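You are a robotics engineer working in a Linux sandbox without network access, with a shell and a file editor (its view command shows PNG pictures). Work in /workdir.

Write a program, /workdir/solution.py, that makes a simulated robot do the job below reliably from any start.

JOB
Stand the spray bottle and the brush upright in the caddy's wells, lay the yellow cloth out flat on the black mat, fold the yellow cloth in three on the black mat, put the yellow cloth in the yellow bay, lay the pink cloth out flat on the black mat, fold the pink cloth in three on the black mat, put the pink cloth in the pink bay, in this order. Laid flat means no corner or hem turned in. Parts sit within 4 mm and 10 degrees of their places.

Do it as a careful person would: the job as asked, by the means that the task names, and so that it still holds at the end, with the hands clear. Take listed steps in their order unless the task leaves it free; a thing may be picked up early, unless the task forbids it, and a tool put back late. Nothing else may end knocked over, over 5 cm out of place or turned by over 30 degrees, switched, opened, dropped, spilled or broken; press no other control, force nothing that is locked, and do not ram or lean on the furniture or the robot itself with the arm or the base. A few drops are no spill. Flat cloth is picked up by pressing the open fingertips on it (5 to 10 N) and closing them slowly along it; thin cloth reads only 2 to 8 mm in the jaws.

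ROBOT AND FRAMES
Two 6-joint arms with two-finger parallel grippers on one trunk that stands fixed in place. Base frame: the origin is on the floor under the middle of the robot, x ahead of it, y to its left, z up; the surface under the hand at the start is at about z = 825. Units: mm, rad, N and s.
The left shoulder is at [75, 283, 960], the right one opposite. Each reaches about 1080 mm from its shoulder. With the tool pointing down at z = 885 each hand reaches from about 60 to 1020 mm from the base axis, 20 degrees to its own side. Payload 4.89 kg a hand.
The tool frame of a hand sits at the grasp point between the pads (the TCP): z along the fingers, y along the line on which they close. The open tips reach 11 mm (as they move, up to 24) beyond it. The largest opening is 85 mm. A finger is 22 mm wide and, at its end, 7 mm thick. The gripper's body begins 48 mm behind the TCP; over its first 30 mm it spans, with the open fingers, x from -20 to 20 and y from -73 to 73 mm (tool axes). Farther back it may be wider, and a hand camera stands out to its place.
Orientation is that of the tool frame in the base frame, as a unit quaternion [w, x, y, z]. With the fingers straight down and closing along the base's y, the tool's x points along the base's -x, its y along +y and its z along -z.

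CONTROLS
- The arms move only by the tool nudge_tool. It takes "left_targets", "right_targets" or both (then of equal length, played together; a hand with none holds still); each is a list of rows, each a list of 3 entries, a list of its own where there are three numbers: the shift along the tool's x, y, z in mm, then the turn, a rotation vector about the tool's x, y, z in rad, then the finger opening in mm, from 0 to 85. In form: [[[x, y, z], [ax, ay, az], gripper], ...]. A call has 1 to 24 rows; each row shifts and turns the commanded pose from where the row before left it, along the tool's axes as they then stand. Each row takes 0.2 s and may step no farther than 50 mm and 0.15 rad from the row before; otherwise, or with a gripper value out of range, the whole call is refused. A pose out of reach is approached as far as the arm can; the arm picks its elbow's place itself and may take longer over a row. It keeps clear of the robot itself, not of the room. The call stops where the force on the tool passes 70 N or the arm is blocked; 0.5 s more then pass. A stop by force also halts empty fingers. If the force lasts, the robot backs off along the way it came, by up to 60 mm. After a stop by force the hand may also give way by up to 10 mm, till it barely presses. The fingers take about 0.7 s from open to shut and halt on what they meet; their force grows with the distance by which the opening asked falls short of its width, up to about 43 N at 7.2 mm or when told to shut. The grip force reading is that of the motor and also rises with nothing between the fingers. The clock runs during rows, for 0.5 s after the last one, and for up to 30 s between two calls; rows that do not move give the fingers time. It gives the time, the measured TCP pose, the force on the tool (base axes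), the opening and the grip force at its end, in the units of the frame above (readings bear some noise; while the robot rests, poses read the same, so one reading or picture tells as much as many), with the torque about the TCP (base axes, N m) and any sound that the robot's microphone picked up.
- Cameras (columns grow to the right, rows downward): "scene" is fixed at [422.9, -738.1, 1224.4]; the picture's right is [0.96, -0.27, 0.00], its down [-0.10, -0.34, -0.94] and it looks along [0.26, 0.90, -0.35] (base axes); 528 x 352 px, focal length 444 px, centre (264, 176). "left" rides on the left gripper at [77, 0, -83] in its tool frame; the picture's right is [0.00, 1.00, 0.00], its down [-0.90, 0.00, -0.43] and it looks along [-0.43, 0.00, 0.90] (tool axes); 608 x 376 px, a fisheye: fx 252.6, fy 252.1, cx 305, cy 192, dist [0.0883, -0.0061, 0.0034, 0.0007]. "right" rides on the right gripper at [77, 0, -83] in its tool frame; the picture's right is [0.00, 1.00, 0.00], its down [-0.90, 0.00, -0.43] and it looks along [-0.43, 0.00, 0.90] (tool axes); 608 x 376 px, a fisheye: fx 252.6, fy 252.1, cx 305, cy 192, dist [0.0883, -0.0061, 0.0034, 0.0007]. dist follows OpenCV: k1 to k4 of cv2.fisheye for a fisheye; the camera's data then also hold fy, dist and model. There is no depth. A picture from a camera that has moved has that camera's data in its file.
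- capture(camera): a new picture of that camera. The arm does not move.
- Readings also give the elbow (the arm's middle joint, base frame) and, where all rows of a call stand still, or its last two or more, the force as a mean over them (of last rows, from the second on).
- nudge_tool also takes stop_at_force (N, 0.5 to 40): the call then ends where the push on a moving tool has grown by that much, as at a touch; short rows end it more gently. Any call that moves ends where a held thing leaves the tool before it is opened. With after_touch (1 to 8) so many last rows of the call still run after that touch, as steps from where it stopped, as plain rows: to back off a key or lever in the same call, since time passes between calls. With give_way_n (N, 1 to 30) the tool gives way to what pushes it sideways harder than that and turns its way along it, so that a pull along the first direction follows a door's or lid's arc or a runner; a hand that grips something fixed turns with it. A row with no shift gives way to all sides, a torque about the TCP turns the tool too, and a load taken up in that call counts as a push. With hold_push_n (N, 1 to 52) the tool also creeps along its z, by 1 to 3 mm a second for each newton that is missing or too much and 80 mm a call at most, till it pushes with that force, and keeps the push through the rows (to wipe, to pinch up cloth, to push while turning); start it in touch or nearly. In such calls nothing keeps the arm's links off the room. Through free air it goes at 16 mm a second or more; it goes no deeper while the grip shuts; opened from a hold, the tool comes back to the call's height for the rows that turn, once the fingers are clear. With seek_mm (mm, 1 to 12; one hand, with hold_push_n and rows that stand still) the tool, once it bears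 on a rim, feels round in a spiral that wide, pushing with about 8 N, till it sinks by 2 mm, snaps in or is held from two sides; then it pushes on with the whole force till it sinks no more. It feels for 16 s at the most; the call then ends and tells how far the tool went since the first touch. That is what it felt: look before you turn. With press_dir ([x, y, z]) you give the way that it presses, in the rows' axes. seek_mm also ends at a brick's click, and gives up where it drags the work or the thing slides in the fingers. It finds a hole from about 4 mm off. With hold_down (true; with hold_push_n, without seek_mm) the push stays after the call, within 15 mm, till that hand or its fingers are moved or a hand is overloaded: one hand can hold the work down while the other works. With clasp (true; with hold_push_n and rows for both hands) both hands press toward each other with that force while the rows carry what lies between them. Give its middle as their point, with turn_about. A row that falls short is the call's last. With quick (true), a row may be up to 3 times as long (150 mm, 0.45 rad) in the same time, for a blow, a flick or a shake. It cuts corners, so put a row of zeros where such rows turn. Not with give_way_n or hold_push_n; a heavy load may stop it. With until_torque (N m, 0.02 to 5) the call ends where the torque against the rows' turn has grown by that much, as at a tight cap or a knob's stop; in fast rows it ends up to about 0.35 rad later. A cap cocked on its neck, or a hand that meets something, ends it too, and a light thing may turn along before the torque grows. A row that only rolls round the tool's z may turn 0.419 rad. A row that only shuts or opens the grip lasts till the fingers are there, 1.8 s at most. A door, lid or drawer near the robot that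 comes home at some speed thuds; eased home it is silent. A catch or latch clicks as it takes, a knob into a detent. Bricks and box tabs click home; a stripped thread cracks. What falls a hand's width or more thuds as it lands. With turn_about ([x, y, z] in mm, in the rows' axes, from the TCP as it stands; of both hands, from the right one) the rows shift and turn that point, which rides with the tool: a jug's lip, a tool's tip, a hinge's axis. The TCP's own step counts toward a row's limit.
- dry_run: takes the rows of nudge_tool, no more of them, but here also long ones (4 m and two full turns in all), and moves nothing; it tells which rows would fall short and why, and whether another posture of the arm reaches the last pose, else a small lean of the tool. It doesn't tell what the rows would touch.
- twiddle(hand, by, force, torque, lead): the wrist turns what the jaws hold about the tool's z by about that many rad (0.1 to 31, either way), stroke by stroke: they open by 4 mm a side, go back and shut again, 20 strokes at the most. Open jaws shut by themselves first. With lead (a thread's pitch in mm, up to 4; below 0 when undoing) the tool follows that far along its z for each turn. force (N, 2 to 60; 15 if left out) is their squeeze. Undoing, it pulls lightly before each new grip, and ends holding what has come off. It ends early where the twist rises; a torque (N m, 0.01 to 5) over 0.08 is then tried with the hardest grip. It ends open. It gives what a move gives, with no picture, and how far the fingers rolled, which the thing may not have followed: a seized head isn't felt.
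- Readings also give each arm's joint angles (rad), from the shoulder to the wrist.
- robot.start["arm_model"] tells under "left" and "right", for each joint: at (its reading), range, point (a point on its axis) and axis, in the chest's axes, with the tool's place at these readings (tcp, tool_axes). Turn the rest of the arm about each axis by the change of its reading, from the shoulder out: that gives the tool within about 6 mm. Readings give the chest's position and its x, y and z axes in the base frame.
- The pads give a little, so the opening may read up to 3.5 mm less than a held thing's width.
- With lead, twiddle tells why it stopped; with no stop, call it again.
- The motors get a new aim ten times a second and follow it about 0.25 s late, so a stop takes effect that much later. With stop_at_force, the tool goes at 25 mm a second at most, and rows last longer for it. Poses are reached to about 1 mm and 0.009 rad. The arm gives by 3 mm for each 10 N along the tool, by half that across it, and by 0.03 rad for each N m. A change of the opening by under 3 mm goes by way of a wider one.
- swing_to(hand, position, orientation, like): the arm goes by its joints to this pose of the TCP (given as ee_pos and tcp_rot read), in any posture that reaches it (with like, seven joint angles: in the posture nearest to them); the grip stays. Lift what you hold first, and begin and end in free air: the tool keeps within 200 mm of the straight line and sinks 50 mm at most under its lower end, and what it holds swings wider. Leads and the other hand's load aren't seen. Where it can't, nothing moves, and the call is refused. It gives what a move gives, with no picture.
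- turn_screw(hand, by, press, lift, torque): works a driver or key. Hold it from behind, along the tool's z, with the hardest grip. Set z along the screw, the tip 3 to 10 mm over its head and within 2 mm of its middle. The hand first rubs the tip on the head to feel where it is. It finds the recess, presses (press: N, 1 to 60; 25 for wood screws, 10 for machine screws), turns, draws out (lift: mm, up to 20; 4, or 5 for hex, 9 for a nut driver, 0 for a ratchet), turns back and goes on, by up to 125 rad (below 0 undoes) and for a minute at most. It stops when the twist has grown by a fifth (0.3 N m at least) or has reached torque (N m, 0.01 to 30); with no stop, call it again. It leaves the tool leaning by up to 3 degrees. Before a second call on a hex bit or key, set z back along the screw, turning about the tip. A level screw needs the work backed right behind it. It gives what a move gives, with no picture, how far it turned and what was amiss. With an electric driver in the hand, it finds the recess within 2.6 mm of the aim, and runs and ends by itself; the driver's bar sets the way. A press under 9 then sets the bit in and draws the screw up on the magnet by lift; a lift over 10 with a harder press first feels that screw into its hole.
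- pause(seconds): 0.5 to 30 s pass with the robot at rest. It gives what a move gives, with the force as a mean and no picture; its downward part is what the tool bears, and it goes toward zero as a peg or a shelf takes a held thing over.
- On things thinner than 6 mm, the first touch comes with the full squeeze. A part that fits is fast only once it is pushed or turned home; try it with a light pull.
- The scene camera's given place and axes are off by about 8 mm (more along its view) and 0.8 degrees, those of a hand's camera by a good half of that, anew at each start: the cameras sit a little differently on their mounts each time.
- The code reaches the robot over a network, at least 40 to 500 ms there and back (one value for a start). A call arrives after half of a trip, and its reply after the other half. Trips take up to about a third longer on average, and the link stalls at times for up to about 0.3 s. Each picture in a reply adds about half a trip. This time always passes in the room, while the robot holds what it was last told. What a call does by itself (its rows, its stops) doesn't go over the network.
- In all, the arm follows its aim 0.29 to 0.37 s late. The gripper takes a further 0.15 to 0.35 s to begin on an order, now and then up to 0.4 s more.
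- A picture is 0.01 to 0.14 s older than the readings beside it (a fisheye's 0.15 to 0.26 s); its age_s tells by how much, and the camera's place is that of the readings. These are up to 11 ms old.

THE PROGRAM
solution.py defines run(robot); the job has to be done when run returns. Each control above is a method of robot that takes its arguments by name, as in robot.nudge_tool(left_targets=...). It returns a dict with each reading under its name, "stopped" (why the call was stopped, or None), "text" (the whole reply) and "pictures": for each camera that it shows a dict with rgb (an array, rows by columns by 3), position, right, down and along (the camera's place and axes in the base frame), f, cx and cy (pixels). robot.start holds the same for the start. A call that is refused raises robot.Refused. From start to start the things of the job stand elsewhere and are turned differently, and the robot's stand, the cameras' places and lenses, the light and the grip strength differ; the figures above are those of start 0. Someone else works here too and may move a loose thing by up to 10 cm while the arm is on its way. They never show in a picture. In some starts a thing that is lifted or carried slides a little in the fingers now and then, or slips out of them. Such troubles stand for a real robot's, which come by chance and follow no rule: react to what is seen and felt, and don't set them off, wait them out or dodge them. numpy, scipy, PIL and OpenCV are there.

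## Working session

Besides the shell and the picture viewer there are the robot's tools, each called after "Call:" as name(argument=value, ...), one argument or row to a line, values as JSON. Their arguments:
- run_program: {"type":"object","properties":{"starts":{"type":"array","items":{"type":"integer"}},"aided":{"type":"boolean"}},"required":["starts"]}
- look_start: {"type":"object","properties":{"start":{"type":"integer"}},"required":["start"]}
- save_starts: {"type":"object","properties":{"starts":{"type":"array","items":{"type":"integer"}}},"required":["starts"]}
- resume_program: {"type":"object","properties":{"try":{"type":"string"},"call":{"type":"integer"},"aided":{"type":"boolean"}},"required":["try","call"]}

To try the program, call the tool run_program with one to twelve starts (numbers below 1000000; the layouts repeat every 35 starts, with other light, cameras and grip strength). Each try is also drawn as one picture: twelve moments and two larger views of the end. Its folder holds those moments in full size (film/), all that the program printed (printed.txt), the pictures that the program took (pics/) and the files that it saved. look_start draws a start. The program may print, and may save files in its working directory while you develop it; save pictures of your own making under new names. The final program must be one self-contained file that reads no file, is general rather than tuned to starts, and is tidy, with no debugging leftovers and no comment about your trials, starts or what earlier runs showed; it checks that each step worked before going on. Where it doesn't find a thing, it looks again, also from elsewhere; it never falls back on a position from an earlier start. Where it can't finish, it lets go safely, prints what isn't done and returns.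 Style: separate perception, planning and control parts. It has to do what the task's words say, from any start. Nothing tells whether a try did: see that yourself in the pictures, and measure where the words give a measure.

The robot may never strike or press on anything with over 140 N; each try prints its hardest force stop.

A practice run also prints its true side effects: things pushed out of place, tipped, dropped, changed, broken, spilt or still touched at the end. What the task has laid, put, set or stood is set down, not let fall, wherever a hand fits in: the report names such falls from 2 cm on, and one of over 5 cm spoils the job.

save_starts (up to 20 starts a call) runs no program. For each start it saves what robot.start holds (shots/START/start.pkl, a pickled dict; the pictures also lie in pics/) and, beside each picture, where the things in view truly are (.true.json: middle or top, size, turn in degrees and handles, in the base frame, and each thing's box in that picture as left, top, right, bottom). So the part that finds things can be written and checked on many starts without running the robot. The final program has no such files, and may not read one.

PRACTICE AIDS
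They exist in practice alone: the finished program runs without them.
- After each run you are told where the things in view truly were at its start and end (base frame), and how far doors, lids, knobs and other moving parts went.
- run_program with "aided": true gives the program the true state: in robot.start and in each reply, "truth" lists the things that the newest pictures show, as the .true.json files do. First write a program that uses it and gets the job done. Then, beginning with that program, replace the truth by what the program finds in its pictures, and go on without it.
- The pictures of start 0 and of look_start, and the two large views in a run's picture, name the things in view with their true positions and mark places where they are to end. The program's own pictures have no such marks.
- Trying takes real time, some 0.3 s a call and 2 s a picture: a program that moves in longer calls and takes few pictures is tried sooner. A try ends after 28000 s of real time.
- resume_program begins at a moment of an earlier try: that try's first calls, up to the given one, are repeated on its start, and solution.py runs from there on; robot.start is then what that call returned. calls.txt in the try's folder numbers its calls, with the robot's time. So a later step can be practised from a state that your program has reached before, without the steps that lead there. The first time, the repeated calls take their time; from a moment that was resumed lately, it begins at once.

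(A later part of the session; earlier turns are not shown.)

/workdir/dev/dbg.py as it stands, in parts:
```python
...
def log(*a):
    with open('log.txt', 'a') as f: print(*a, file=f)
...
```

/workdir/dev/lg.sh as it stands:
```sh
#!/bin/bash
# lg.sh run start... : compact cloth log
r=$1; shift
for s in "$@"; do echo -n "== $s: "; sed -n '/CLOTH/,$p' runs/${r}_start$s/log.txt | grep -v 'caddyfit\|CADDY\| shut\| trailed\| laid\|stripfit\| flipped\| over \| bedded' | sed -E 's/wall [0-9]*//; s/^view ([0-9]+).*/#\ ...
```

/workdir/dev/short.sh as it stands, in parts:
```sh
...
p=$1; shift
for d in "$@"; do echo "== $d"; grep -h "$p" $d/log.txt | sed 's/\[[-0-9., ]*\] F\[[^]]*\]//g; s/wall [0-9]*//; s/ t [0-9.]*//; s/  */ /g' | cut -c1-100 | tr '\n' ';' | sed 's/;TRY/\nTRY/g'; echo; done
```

View /tmp/a.png

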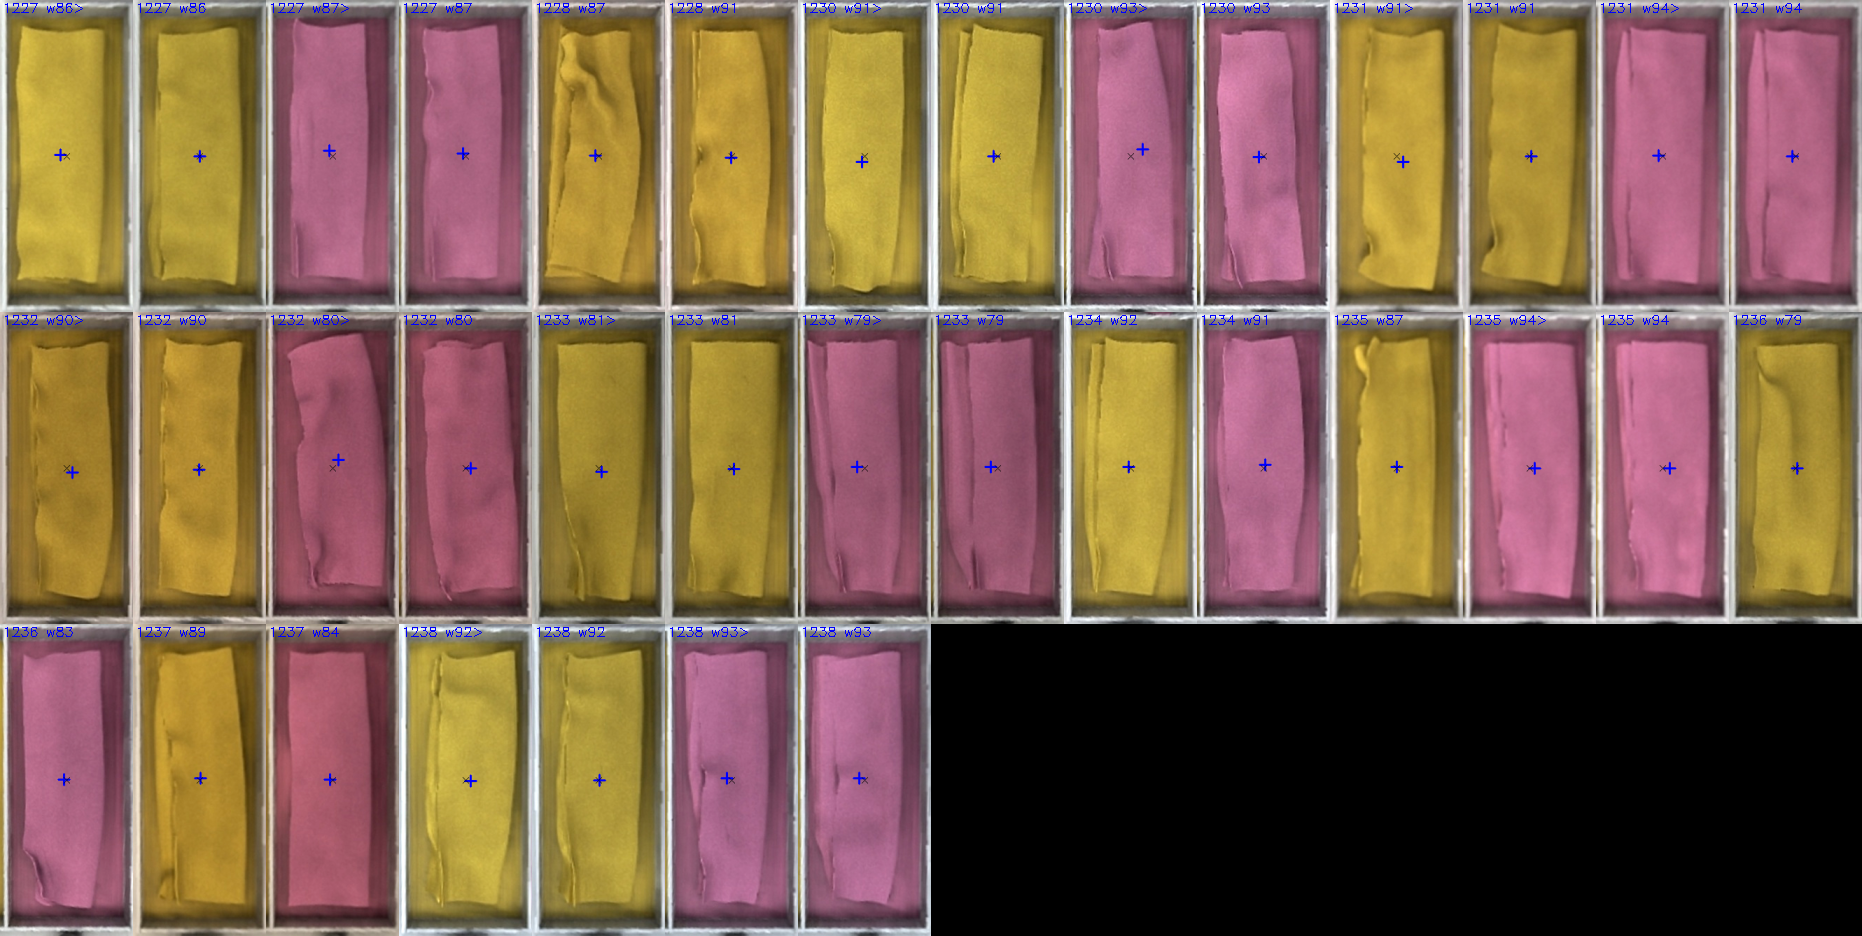

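```bash
cd /workdir && W=64 dev/lg.sh 026 1229 1228 1234 | sed -e 's/ pin [0-9]*;//g; s/PLAIN[^;]*;//g; s/ strip Strip[^;]*;//g'
```

```text
== 1229: CLOTH yellow;#5;ONE 0.61 0.0;p 3.0 ;#6;DIAG 0.64 d 224 [-1 -0] QQ 0.0;p 1.8 ;T232;#7;SECOND 0.98 d 147 [0 1] PP 14.0;p 2.0 ;T175;#8;ONE 0.88 0.0; !! SHORT stopped in row 2 left hand: the held thing left the to;stopped in row 2 left hand: the held thing left the tool; the co;p 0.1 ;RETRY left 0.46 1;p 2.5 ;#10;DIAG 0.81 d 239 [-1 -0] QQ 0.0;p 2.2 ;T248;#11;SECOND 0.01 d 153 [1 0] PP 14.0;p 1.0 ;T208;#12;ONE 0.87 0.0;p 1.4 ;#13;ONE 0.6 0.0;p 1.5 ;#14;#15;#16;#17;ONE 0.21 0.0;p 5.0 ;#18;ONE 0.38 0.0;p 3.0 ;#19;ONE 0.46 0.0;p 2.2 ;#20;SECOND 0.82 d 189 [1 0] PP 0.0;p 2.1 ;T198;#21;B[22 21 -2 6][0 54 26 16] m23.6 c1076 .827 ;ONE 0.53 0.0;p 4.0 ;#22;#23;#24;#25;ONE 0.4 0.0;p 4.5 ;#26;ONE 0.72 0.0;p 3.9 ;#27;#28;#29;SECOND 0.61 d 145 [1 0] PP 14.0;p 2.0 ;T165; !! GAP 9 t 713.9; !! GAP 7 t 718.5; !! GAP 8 t 719.9; !! GAP 8 t 721.9; !! GAP 8 t 725.4; !! GAP 8 t 726.6;#30;#31;ONE 0.28 0.0;p 3.1 ;#32;ONE 0.0 0.0;p 2.6 ;#33;ONE 0.46 0.0;p 2.4 ;#34;#35;#36;#37;ONE 0.79 0.0;p 3.3 ;#38;#39;#40;#41;ONE 0.41 0.0;p 3.9 ;#42;ONE 0.59 0.0;p 3.5 ;#43;#44;#45;#46;ONE 0.0 0.0;p 2.4 ;#47;ONE 0.45 0.0;p 1.4 ;FAILED the yellow cloth would not lie flat;CLOTH yellow;FAILED it has taken too long;CLOTH yellow;FAILED it has taken too long;CLOTH yellow;FAILED it has taken too long;CLOTH yellow;FAILED it has taken too long;PASS t 1110.4 ;END t 1111.4 ;
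== 1228: CLOTH yellow;#5;ONE 0.61 0.0;p 2.4 ;#6;DIAG 0.46 d 222 [-1 -0] QQ 0.0;p 1.4 ;T249;#7;SECOND 0.98 d 186 [0 1] PP 0.0;p 2.4 ;T195;#8;B[2 4 16 4][95 76 78 82] m15.5 c447 .944 ;DRAW ['l' [-113 -88] [-4 -39] 'r' [104 -88] [2 -42]];#9;B[1 0 8 5][97 89 84 80] m7.1 c0 .992 ;SL;#10;B[2 0 6 3][99 86 86 77] m5.4 c0 .997 ;FLAT None t 269.9 ;p 2.7 2.7 ;#11;#12;FOLDED [29.2 -16.1] [169 250] -0.5 7.0 False ;p 2.3 2.0 ;#13;#14;FOLDED [-8.8 -14.7] [87 249] 2.3 8.0 True ;STRIP;p 3.7 3.1 ; hoisted 3.7 3.1 ;HANG [12 6] ;INBAY [-3 0.7] -3.0 np.int640 np.int64346 ;FETCH [244 110];p 2.0 ;#15;#16;ONE 0.6 0.0;p 2.5 ;#17;DIAG 0.95 d 221 [-1 -0] QQ 0.0;p 2.1 ;T242;#18;#19;#20;#21;ONE 0.37 0.0;p 1.9 ;#22;ONE 0.72 0.0;p 1.6 ;#23;DIAG 0.42 d 272 [-1 -0] QQ 0.0;p 2.3 ;T252;#24;SECOND 0.19 d 163 [1 0] QP 0.0;p 2.5 ;T166;#25;ONE 0.71 0.0;p 3.2 ;#26;#27;#28;#29;ONE 0.39 0.0;p 0.0 ;RETRY left 0.17 1;p 2.6 ;#31;ONE 0.28 0.0;p 3.0 ;#32;ONE 0.8 0.0;p 2.6 ;#33;SECOND 0.79 d 129 [1 0] PP 14.0;p 1.9 ;T150;#34;HEM 0.65 [126 71] 0.77] [0 1] PP; !! GAP 7 t 879.4;p 1.5 2.8 ;T196;#35;B[12 -2 8 -2][54 78 87 9] m13.4 c1002 .907 ;DRAW ['l' [-107 -54] [-5 -64] 'r' [111 -84] [0 -46]];#36;B[5 -1 5 1][87 81 90 31] m6.9 c0 .981 ;SL;#37;B[5 -1 4 0][90 81 92 34] m5.3 c0 .987 ;FLAT None t 941.6 ;p 2.6 2.4 ;#38;#39;FOLDED [33 -15.3] [168 250] 0.2 7.3 False ;p 2.6 2.4 ;#40;#41;FOLDED [-6 -14.8] [91 250] 1.7 10.8 True ;STRIP;p 5.2 4.0 ; hoisted 5.2 4.0 ;HANG [4 -6] ;INBAY [-0.5 -1.5] 0.0 np.int640 np.int640 ;DONE yellow t 1047.0 ;CLOTH pink;#42;#43;ONE 0.89 0.0;p 2.0 ;#44;DIAG 0.75 d 272 [-1 -0] QQ 0.0;p 2.7 ;T250;#45;#46;DIAG 0.95 d 273 [-1 -0] QQ 0.0;p 2.5 ;T249;#47;SECOND 0.96 d 198 [0 1] PP 0.0;p 1.6 ; !! SHORT stopped in row 11 left hand: the held thing left the t;stopped in row 11 left hand: the held thing left the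 tool; the c;T194;FAILED it has taken too long;CLOTH pink;FAILED it has taken too long;CLOTH pink;FAILED it has taken too long;CLOTH pink;FAILED it has taken too long;CLOTH pink;FAILED it has taken too long;PASS t 1191.5 ;END t 1192.6 ;
== 1234: CLOTH yellow;#5;ONE 0.61 0.0;p 2.8 ;#6;DIAG 0.74 d 250 [-1 -0] QQ 0.0;p 2.1 ;T249;#7;SECOND 0.96 d 187 [0 1] PP 0.0;p 2.6 ;T186;#8;B[5 1 8 3][97 87 74 80] m8.2 c707 .868 ;DRAW ['l' [-120 -63] [-9 -58] 'r' [82 -95] [10 -55]];#9;B[3 0 8 -4][90 95 79 94] m12.4 c0 .943 ;SL;#10;B[2 1 8 -5][92 96 75 90] m12.3 c0 .939 ;SL;#11;B[6 1 3 -3][93 93 91 90] m9.7 c0 .956 ;SL;#12;B[5 2 4 -3][93 95 92 94] m9.7 c0 .956 ;SL;#13;B[-1 4 -3 -1][75 95 85 91] m7.3 c0 .932 ;SL;#14;B[2 4 -2 -1][77 94 89 88] m10.5 c0 .937 ;HEM 0.89 [77 -116] 0.93] [1 0] PP;p 2.5 1.9 ;T205;#15;B[0 8 2 4][97 94 84 89] m5.2 c0 .987 ;SL;#16;B[2 3 3 2][94 96 89 94] m2.6 c0 1.006 ;FLAT None t 369.3 ;p 2.8 2.4 ;#17;#18;FOLDED [41 7.1] [167 249] -3.7 3.7 False ;p 2.7 2.3 ;#19;#20;FOLDED [8.2 9.7] [92 250] -4.0 2.6 True ;STRIP;p 3.5 3.7 ; hoisted 3.5 3.7 ;HANG [-10 14] ;INBAY [-1.9 1.1] -3.0 np.int640 np.int640 ;DONE yellow t 474.8 ;CLOTH pink;#21;#22;ONE 0.94 0.0;p 2.1 ;#23;#24;#25;#26;ONE 0.42 0.0;p 3.4 ;#27;ONE 0.47 0.0;p 3.3 ;#28;#29;#30;#31;ONE 0.65 0.0;p 3.0 ;#32;#33;#34;#35;ONE 0.0 0.0;p 9.6 ;#36;ONE 0.3 0.0;p 0.6 ;RETRY left 0.88 1;p 2.8 ;#38;ONE 0.82 0.0;p 2.0 ;#39;#40;#41;DIAG 0.5 d 227 [-1 -0] QQ 0.0;p 3.5 ;T247;#42;SECOND 0.39 d 198 [1 0] PP 0.0;p 2.5 ;T204;#43;B[10 4 17 2][10 55 6 96] m12.6 c14 .957 ;UNROLL -1 -1 True;#44;B[-5 11 1 9][92 66 12 91] m9.3 c0 .933 ;DRAW ['l' [-82 95] [-32 21] 'r' [-108 -120] [-24 12]];#45;B[-2 9 4 2][95 71 24 98] m7.0 c0 .977 ;UNROLL 1 1 False;#46;B[-2 8 7 3][95 74 60 97] m6.0 c122 .971 ;SL;#47;B[-2 7 3 3][97 71 73 93] m6.0 c0 .983 ;SL;#48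;B[1 2 6 1][97 82 65 95] m4.4 c0 .995 ;FLAT None t 971.1 ;p 2.8 2.7 ;#49;#50;FOLDED [23 -4.2] [168 248] -3.9 4.3 False ;p 2.7 2.8 ;#51;#52;FOLDED [-12.2 -0.3] [91 252] -3.6 7.7 True ;STRIP;p 4.5 3.7 ; hoisted 4.5 3.7 ;HANG [4 -0] ;INBAY [1.4 3.1] 2.0 np.int640 np.int6444 ;DONE pink t 1071.8 ;PASS t 1071.8 ; inwell spray bottle [0 -1] 0.7; inwell brush [-4 4] 0.7; inwell spray bottle [0 -1] 0.71; inwell brush [-2.5 1 ] 0.71;INBAY [-3 0.7] -3.0 np.int640 np.int640 ;INBAY [1.9 3.1] 2.0 np.int640 np.int6461 ;END t 1089.4 ;
```

```bash
cd /workdir && python3 - <<'E'
import re,numpy as np
T={1227:((-4,3),(-2,8)),1230:((-3,3),(-6,5)),1231:((0,1),(-3,2)),1232:((-2,3),(4,-3)),1233:((1,-1),(-2,6)),1234:((0,3),(-1,6)),1235:((-3,3),(0,-1)),1236:((2,-1),(-4,2)),1237:((-1,4),(0,0)),1238:((0,4),(-3,6))}
D=[]
for s,t in T.items():
    L=[l for l in open('runs/026_start%d/log.txt'%s) if l.startswith('INBAY')][-2:]
    for l,(x,y),c in zip(L,t,'yp'):
        m=np.array(re.search(r'\[(.*?)\]',l)[1].split(','),float); tr=np.array([x-y,x+y])*.707
        D.append(np.r_[m,tr]); print(s,c,m,tr.round(1),(tr-m).round(1))
D=np.array(D); print(D.mean(0),(D[:,2:]-D[:,:2]).std(0), (D[:,2:]-D[:,:2])[0::2].mean(0),(D[:,2:]-D[:,:2])[1::2].mean(0))
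E
grep -H "FLAT\|FAILED\|!!" runs/026_*/log.txt | cut -c15-130 | grep -v "FLAT None"
```

```text
1227 y [ 0.  -0.5] [-4.9 -0.7] [-4.9 -0.2]
1227 p [-2.5  1.5] [-7.1  4.2] [-4.6  2.7]
1230 y [-4.5 -0.2] [-4.2  0. ] [0.3 0.2]
1230 p [-4.5 -0.2] [-7.8 -0.7] [-3.3 -0.5]
1231 y [ 1.9 -1.1] [-0.7  0.7] [-2.6  1.8]
1231 p [-4.  -0.4] [-3.5 -0.7] [ 0.5 -0.3]
1232 y [-0. -2.] [-3.5  0.7] [-3.5  2.7]
1232 p [5.  0.3] [4.9 0.7] [-0.1  0.4]
1233 y [-0.5 -1. ] [1.4 0. ] [1.9 1. ]
1233 p [-7.   0.8] [-5.7  2.8] [1.3 2. ]
1234 y [-3.   0.7] [-2.1  2.1] [0.9 1.4]
1234 p [1.9 3.1] [-4.9  3.5] [-6.8  0.4]
1235 y [0.5 1. ] [-4.2  0. ] [-4.7 -1. ]
1235 p [ 8.5 -0.1] [ 0.7 -0.7] [-7.8 -0.6]
1236 y [ 2. -0.] [2.1 0.7] [0.1 0.7]
1236 p [-3.5  0.5] [-4.2 -1.4] [-0.7 -1.9]
1237 y [0.3 3. ] [-3.5  2.1] [-3.8 -0.9]
1237 p [-2.5  0.5] [0. 0.] [ 2.5 -0.5]
1238 y [ 0.5 -0.5] [-2.8  2.8] [-3.3  3.3]
1238 p [-8.5  1. ] [-6.4  2.1] [2.1 1.1]
[-0.995   0.32   -2.828   0.9191] [3.01686828 1.37369669] [-1.9824  0.9084] [-1.6836  0.2898]
1227/log.txt:  !! SHORT stopped in row 4 (left hand): it sank and bears again, or is held from two sides; the comman
1228/log.txt:  !! GAP 7 t 879.4
1228/log.txt:  !! SHORT stopped in row 11 (left hand): the held thing left the tool; the commanded pose is now the m
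1228/log.txt:FAILED it has taken too long
1228/log.txt:FAILED it has taken too long
1228/log.txt:FAILED it has taken too long
1228/log.txt:FAILED it has taken too long
1228/log.txt:FAILED it has taken too long
1229/log.txt:  !! SHORT stopped in row 4 (left hand): it sank and bears again, or is held from two sides; the comman
1229/log.txt:  !! SHORT stopped in row 4 (left hand): it sank and bears again, or is held from two sides; the comman
1229/log.txt:  !! SHORT stopped in row 2 (left hand): the held thing left the tool; the commanded pose is now the me
1229/log.txt:  !! GAP 9 t 713.9
1229/log.txt:  !! GAP 7 t 718.5
1229/log.txt:  !! GAP 8 t 719.9
1229/log.txt:  !! GAP 8 t 721.9
1229/log.txt:  !! GAP 8 t 725.4
1229/log.txt:  !! GAP 8 t 726.6
1229/log.txt:FAILED the yellow cloth would not lie flat
1229/log.txt:FAILED it has taken too long
1229/log.txt:FAILED it has taken too long
1229/log.txt:FAILED it has taken too long
1229/log.txt:FAILED it has taken too long
1230/log.txt:  !! SHORT stopped in row 4 (left hand): it sank and bears again, or is held from two sides; the comman
1231/log.txt:  !! SHORT stopped in row 4 (left hand): it sank and bears again, or is held from two sides; the comman
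1231/log.txt:  !! SHORT stopped in row 2 (right hand): the held thing left the tool; the commanded pose is now the m
1232/log.txt:  !! SHORT stopped in row 4 (left hand): it sank and bears again, or is held from two sides; the comman
1234/log.txt:  !! SHORT None ('right', array([ 764., -186., 1058.]), -45, array([ 766.33, -186.22, 1055.6 ]), -45) (
1236/log.txt:  !! SHORT stopped in row 4 (left hand): it sank and bears again, or is held from two sides; the comman
1237/log.txt:  !! GAP 8 t 184.4
```

```bash
cd /workdir && cat > dev/sheet2.py <<'E'
import sys, cv2, numpy as np
size, cols = int(sys.argv[1]), int(sys.argv[2]); ims = []
for a in sys.argv[3:]:
    run, ks = a.split(':')
    for k in ks.split(','):
        for j in (range(int(k.split('-')[0]), int(k.split('-')[1]) + 1) if '-' in k else [k]):
            im = cv2.imread('/workdir/runs/%s_start%s/top_%02d.jpg' % (run[:3], run[3:], int(j)))
            if im is None: continue
            n = im.shape[0]; c = int(n * 0.06); im = cv2.resize(cv2.convertScaleAbs(im[c:n - c, c:n - c],alpha=1.2), (size, size), interpolation=cv2.INTER_AREA)
            cv2.putText(im, '%s:%s' % (run[3:], j), (3, 14), 0, 0.5, (255, 255, 0), 1); ims.append(im)
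while len(ims) % cols: ims.append(np.zeros_like(ims[0]))
cv2.imwrite('/tmp/a.png', np.vstack([np.hstack(ims[i:i + cols]) for i in range(0, len(ims), cols)]))
E
python3 dev/sheet2.py 275 7 0261229:5-46
```

```text
(no output)
```

View /tmp/a.png

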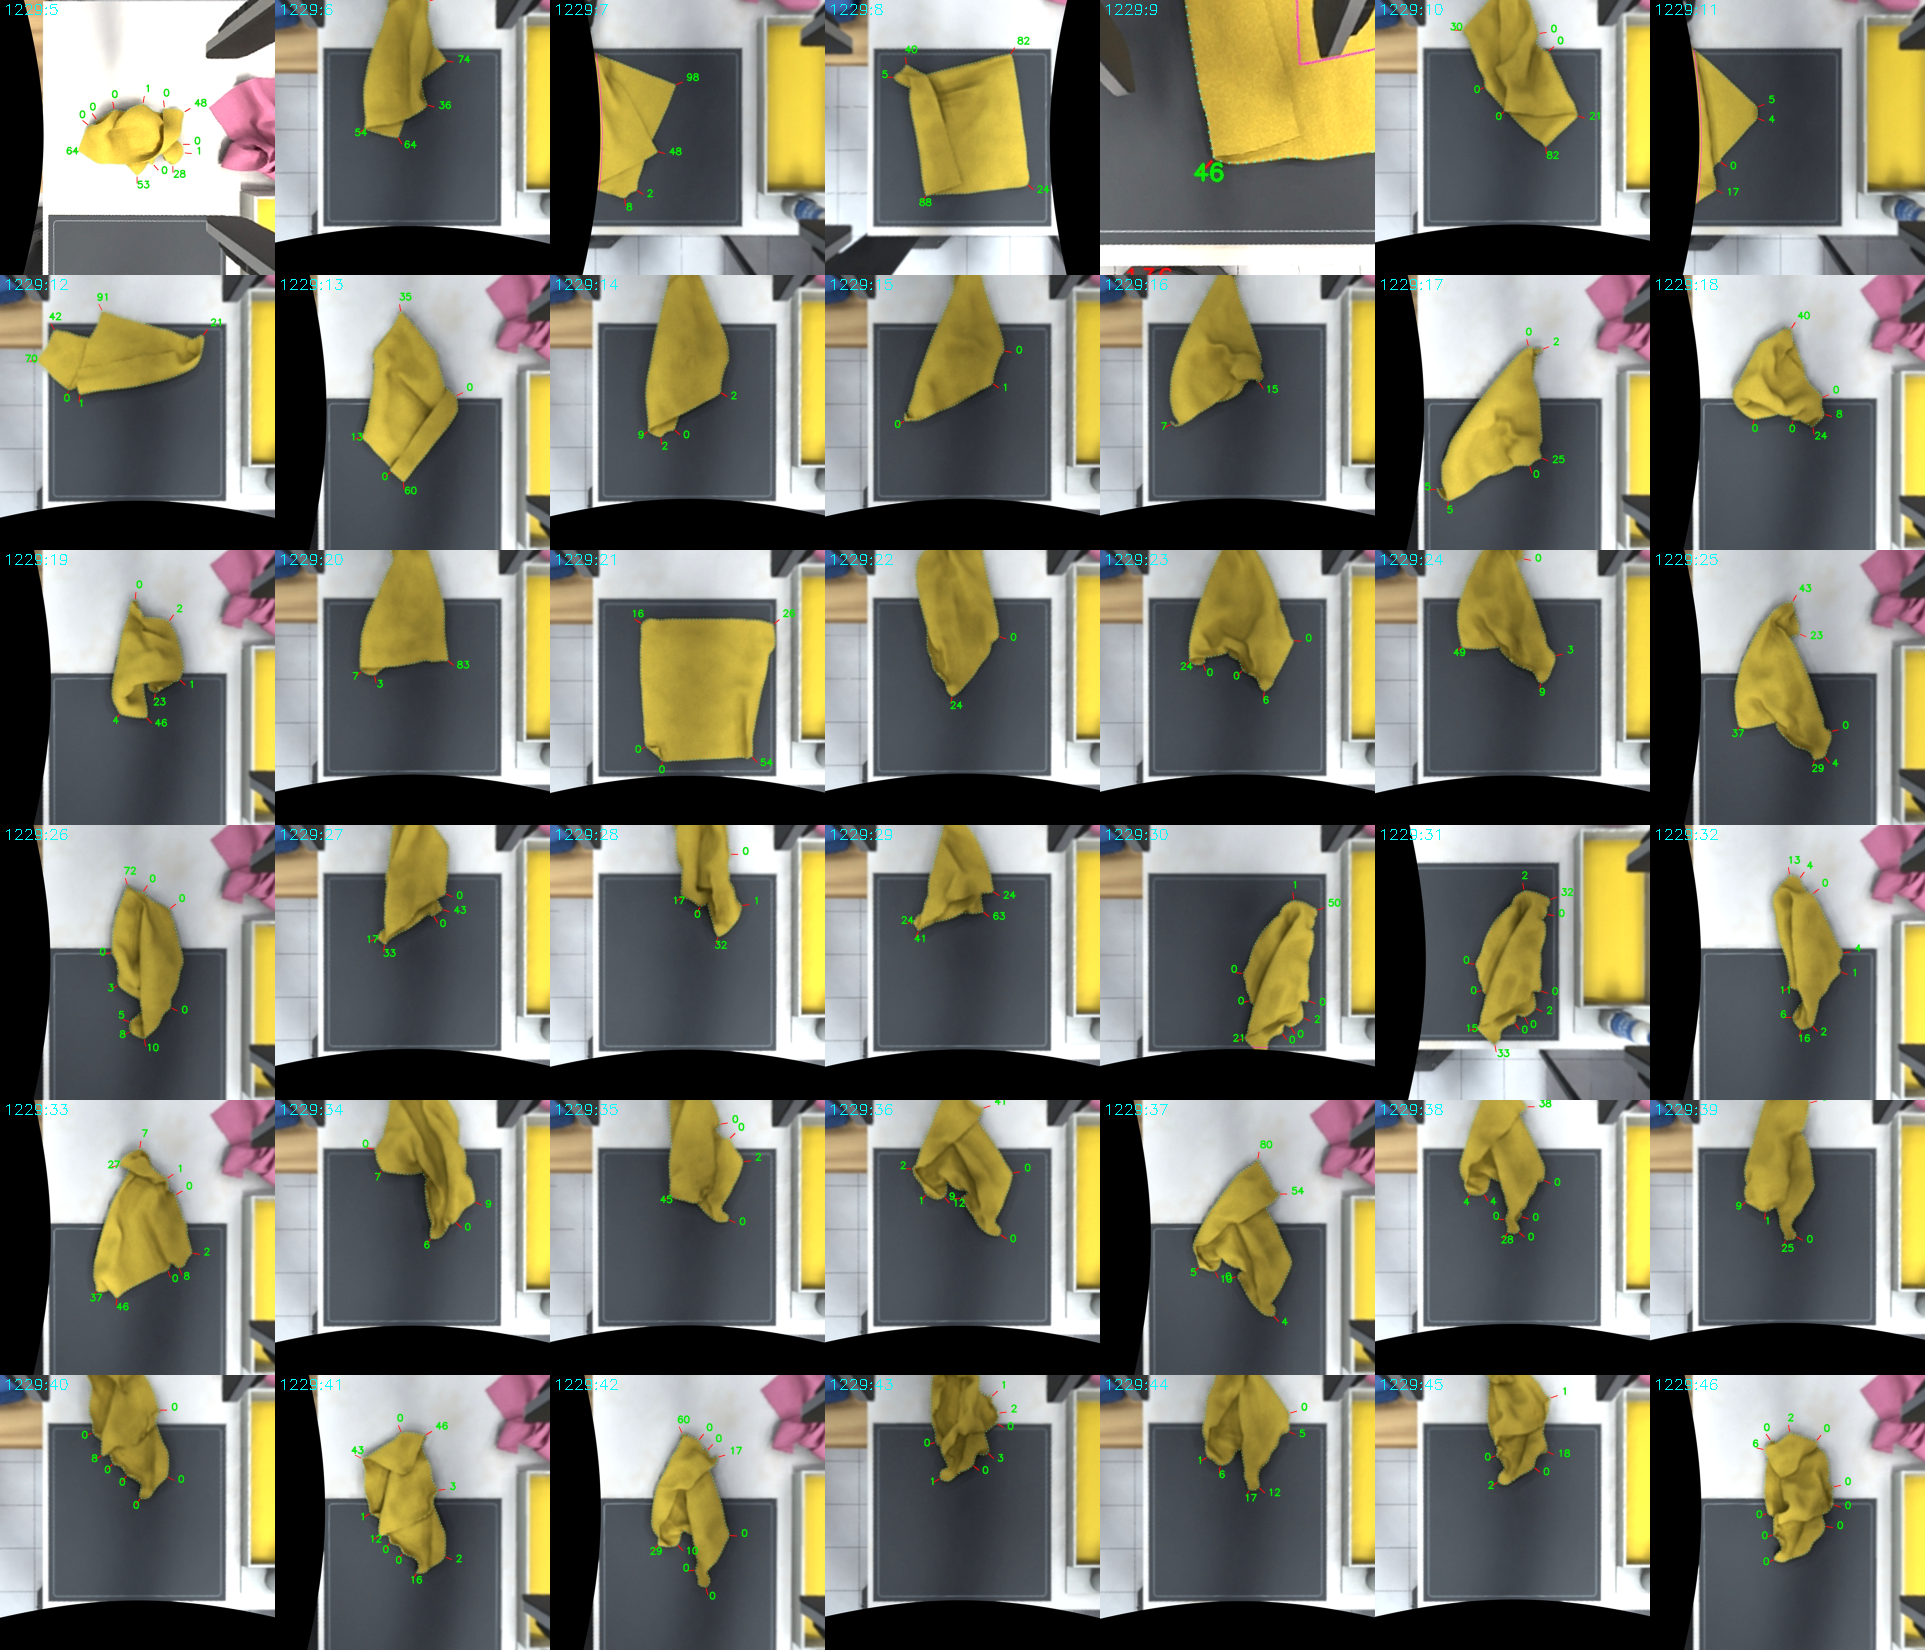

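```bash
cd /workdir && sed -n '/CLOTH/,$p' runs/026_start1229/log.txt | grep -v "caddyfit\|CADDY\|GAP\| shut" | sed 's/wall [0-9]*//' | cut -c1-150 | head -130; sed -n 123,149p src/32_grips.py
```

```text
CLOTH yellow
view 5 area 15242 hid 0 [(-102, 267, 64), (0, 224, 53), (61, 243, 28), (79, 332, 48)]
ONE [-73. 272.] 0.61 0.0
 pinched t 156.8 l w3.0 
 trailed t 166.3 l w3.0 
view 6 area 23449 hid 22 [(-81, 15, 54), (-25, 0, 64), (24, 56, 36), (56, 132, 74)]
DIAG [-44.  23.] 0.64 d 224 [-1. -0.] QQ 0.0
 pinched t 179.5 r w1.8 
 taut 232 t 183.7 l w3.0 r w1.8 
 laid t 187.2 l w3.0 r w1.8 
view 7 area 20944 hid 240 [(7, -24, 48), (38, 90, 98)]
SECOND [14. 74.] 0.98 d 147 [0. 1.] PP 14.0
 pinched t 206.7 r w2.0 
 taut 175 t 212.4 l w3.0 r w2.0 
 laid t 217.0 l w3.0 r w2.0 
view 8 area 41270 hid 0 [(-96, 124, 40), (-62, -99, 88), (112, -81, 24), (82, 143, 82)]
ONE [-42. -79.] 0.88 0.0
  !! SHORT stopped in row 2 (left hand): the held thing left the tool; the commanded pose is now the measured one ('left', array([471.,   4., 841.]), 
stopped in row 2 (left hand): the held thing left the tool; the commanded pose is now the measured one
 pinched t 241.4 l w0.1 
RETRY left 0.46 1
 pinched t 251.0 l w2.5 
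 trailed t 261.4 l w2.4 
view 10 area 28838 hid 5 [(-85, 184, 30), (58, -14, 82), (111, 37, 21)]
DIAG [52. 14.] 0.81 d 239 [-1. -0.] QQ 0.0
 pinched t 274.9 r w2.2 
 taut 248 t 279.3 l w2.4 r w2.2 
 laid t 282.8 l w2.4 r w2.2 
view 11 area 13170 hid 267 [(-65, -90, 17)]
SECOND [-18.  37.] 0.01 d 153 [1. 0.] PP 14.0
 pinched t 302.1 r w1.0 
 taut 208 t 308.0 l w2.4 r w1.0 
 laid t 312.6 l w2.4 r w1.0 
view 12 area 25908 hid 0 [(-60, 174, 91), (-142, 140, 42), (-172, 90, 70), (113, 132, 21)]
ONE [-52. 146.] 0.87 0.0
 pinched t 336.8 l w1.4 
 trailed t 345.9 l w0.8 
view 13 area 28630 hid 0 [(-86, 87, 13), (-15, 10, 60), (-20, 302, 35)]
ONE [-13.  40.] 0.6 0.0
 pinched t 367.1 l w1.5 
 trailed t 378.9 l w1.5 
view 14 area 28074 hid 0 [(2, 267, 54)]
 trailed t 393.6 l w1.5 
view 15 area 25286 hid 23 []
 trailed t 407.7 l w1.5 
view 16 area 25501 hid 0 [(36, 53, 15)]
view 17 area 25557 hid 0 [(49, 51, 25)]
ONE [21. 60.] 0.21 0.0
 pinched t 435.6 l w5.0 
 trailed t 445.3 l w4.8 
view 18 area 16084 hid 0 [(43, 105, 24), (5, 273, 40)]
ONE [-14. 252.] 0.38 0.0
 pinched t 466.6 l w3.0 
 trailed t 475.8 l w2.9 
view 19 area 15613 hid 0 [(14, 78, 46), (31, 121, 23)]
ONE [ -2. 103.] 0.46 0.0
 pinched t 505.7 l w2.2 
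 trailed t 518.8 l w2.2 
view 20 area 25008 hid 16 [(60, 47, 83)]
SECOND [34. 62.] 0.82 d 189 [1. 0.] PP 0.0
 pinched t 532.5 r w2.1 
 taut 198 t 537.4 l w2.2 r w2.1 
 laid t 541.9 l w2.2 r w2.1 
view 21 area 50046 hid 0 [(-78, 109, 16), (110, -119, 54), (147, 108, 26)]
BOX [28. -3.] [215. 243.] 0.4 [22, 21, -2, 6] [0, 54, 26, 16] 23.6 cr 1076 A 0.827 
ONE [  87. -102.] 0.53 0.0
 pinched t 566.4 l w4.0 
 trailed t 576.4 l w3.5 
view 22 area 27901 hid 11 [(-17, -14, 24), (5, 267, 21)]
 trailed t 590.4 l w4.2 
view 23 area 28968 hid 12 [(-82, 44, 24)]
 trailed t 604.9 l w3.5 
view 24 area 24872 hid 24 [(-87, 71, 49)]
view 25 area 24899 hid 0 [(-82, 62, 37), (46, 5, 29), (19, 223, 23), (8, 277, 43)]
ONE [-11. 255.] 0.4 0.0
 pinched t 629.3 l w4.5 
 trailed t 638.4 l w4.5 
view 26 area 21100 hid 0 [(-16, 261, 72), (11, -1, 10)]
ONE [-13. 233.] 0.72 0.0
 pinched t 657.5 l w3.9 
 trailed t 666.6 l w3.9 
view 27 area 18575 hid 11 [(-59, 41, 17), (-47, 32, 33), (50, 92, 43)]
 trailed t 681.3 l w3.9 
view 28 area 16849 hid 67 [(-7, 113, 17), (53, 45, 32)]
 trailed t 695.8 l w3.4 
view 29 area 15458 hid 10 [(-84, 68, 24), (-75, 55, 41), (35, 87, 63), (51, 123, 24)]
SECOND [  9. 102.] 0.61 d 145 [1. 0.] PP 14.0
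 pinched t 709.0 r w2.0 
 taut 165 t 713.9 l w3.4 r w2.0 
 laid t 718.5 l w3.4 r w2.0 
view 30 area 21358 hid 29 [(13, -131, 21), (136, 89, 50)]
view 31 area 21526 hid 0 [(13, -132, 15), (42, -159, 33), (137, 89, 32)]
ONE [108.  83.] 0.28 0.0
 pinched t 746.9 l w3.1 
 trailed t 755.9 l w2.7 
view 32 area 17895 hid 0 [(4, 280, 13), (5, 87, 11), (23, 14, 16)]
ONE [40. 33.] 0.0 0.0
 pinched t 782.1 l w2.6 
 trailed t 791.0 l w2.6 
view 33 area 26448 hid 0 [(-30, 255, 27), (-69, 37, 37), (-35, 26, 46)]
ONE [-30.  55.] 0.46 0.0
 pinched t 817.8 l w2.4 
 trailed t 829.9 l w2.4 
view 34 area 26165 hid 16 []
 trailed t 844.4 l w2.4 
view 35 area 20700 hid 33 [(-29, 72, 45)]
 trailed t 858.7 l w2.4 
view 36 area 23894 hid 0 [(-13, 267, 40), (-31, 70, 12), (34, 223, 41)]
view 37 area 24564 hid 0 [(-39, 72, 10), (71, 205, 54), (34, 263, 80)]
ONE [ 24. 236.] 0.79 0.0
 pinched t 886.9 l w3.3 
 trailed t 896.0 l w3.3 
view 38 area 21275 hid 14 [(-7, 8, 28), (24, 226, 38)]
 trailed t 910.6 l w3.3 
view 39 area 21369 hid 9 [(-2, -3, 25), (6, 265, 20)]
 trailed t 925.0 l w2.8 
view 40 area 22106 hid 10 [(-87, 245, 13)]
view 41 area 22338 hid 0 [(-86, 222, 43), (-55, 90, 12), (8, 25, 16), (21, 262, 46)]
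ONE [ -6. 252.] 0.41 0.0
 pinched t 953.1 l w3.9 
 trailed t 962.2 l w3.7 
view 42 area 19875 hid 0 [(-8, 265, 60), (-50, 74, 29), (-17, 74, 10), (51, 225, 17)]
ONE [ -0. 237.] 0.59 0.0
 pinched t 982.1 l w3.5 
 trailed t 991.3 l w3.5 
view 43 area 17170 hid 33 [(31, 254, 11)]
 trailed t 1005.9 l w3.5 
view 44 area 21687 hid 50 [(20, 39, 17), (36, 43, 12)]
 trailed t 1020.0 l w3.2 
view 45 area 16908 hid 4 [(-47, 243, 38), (58, 105, 18), (3, 267, 26)]
    def second(self, outline, held, may_be_opposite, least_trust):
        """The lay for the right hand taking the corner opposite the left hand's, or else the next one."""
        for opposite in (True, False)[not may_be_opposite:]:
            near, far = (NEXT_CORNER, 340.0) if opposite else (135.0, NEXT_CORNER + 30 * (not may_be_opposite))
            for corner in sorted(outline.corners, key=lambda corner: -corner.trust):
                if corner.trust >= least_trust - 0.15 * opposite and near <= norm(corner.at - held.at) < far:
                    toward = self.mat.along(unit(corner.at - held.at))[:2]
                    leaning = [held._replace(lean=angle * toward) for angle in deg([0, 14, 28])]
                    lay = self.lay(leaning, self.corner_pinches(RIGHT, corner), opposite)
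                    if lay:
                        return lay
        return None

    def lay(self, lefts, rights, diagonal=False):
        """Chooses among each hand's pinches and among the lanes that keep the cloth's upper face up."""
        options = []
        for left, right in product(lefts, rights):
            hem = left.at - right.at
            if abs(wrap(self.mat.yaw + heading(hem) - np.pi / 2)) < deg(100):
                lanes = AWAY_LANES if cross2(hem, left.bisector + right.bisector) > 0 else BACK_LANES
                options += [self._lay_in(lane, {LEFT: left, RIGHT: right}) for lane in ([DIAGONAL_LANE] if diagonal else lanes)]
        return max(filter(None, options), key=lambda lay: lay.merit, default=None)

    def _lay_in(self, lane, pinches):
        """The lay with these pinches in a lane; None if the wrists or the room between the hands don't allow it."""
        left, right = pinches[LEFT], pinches[RIGHT]
        swing = wrap(heading(lane.left) - heading(left.at - right.at))
```

```bash
cd /workdir && python3 dev/sheet2.py 275 7 0261234:22-43 0261228:16-35
```

```text
(no output)
```

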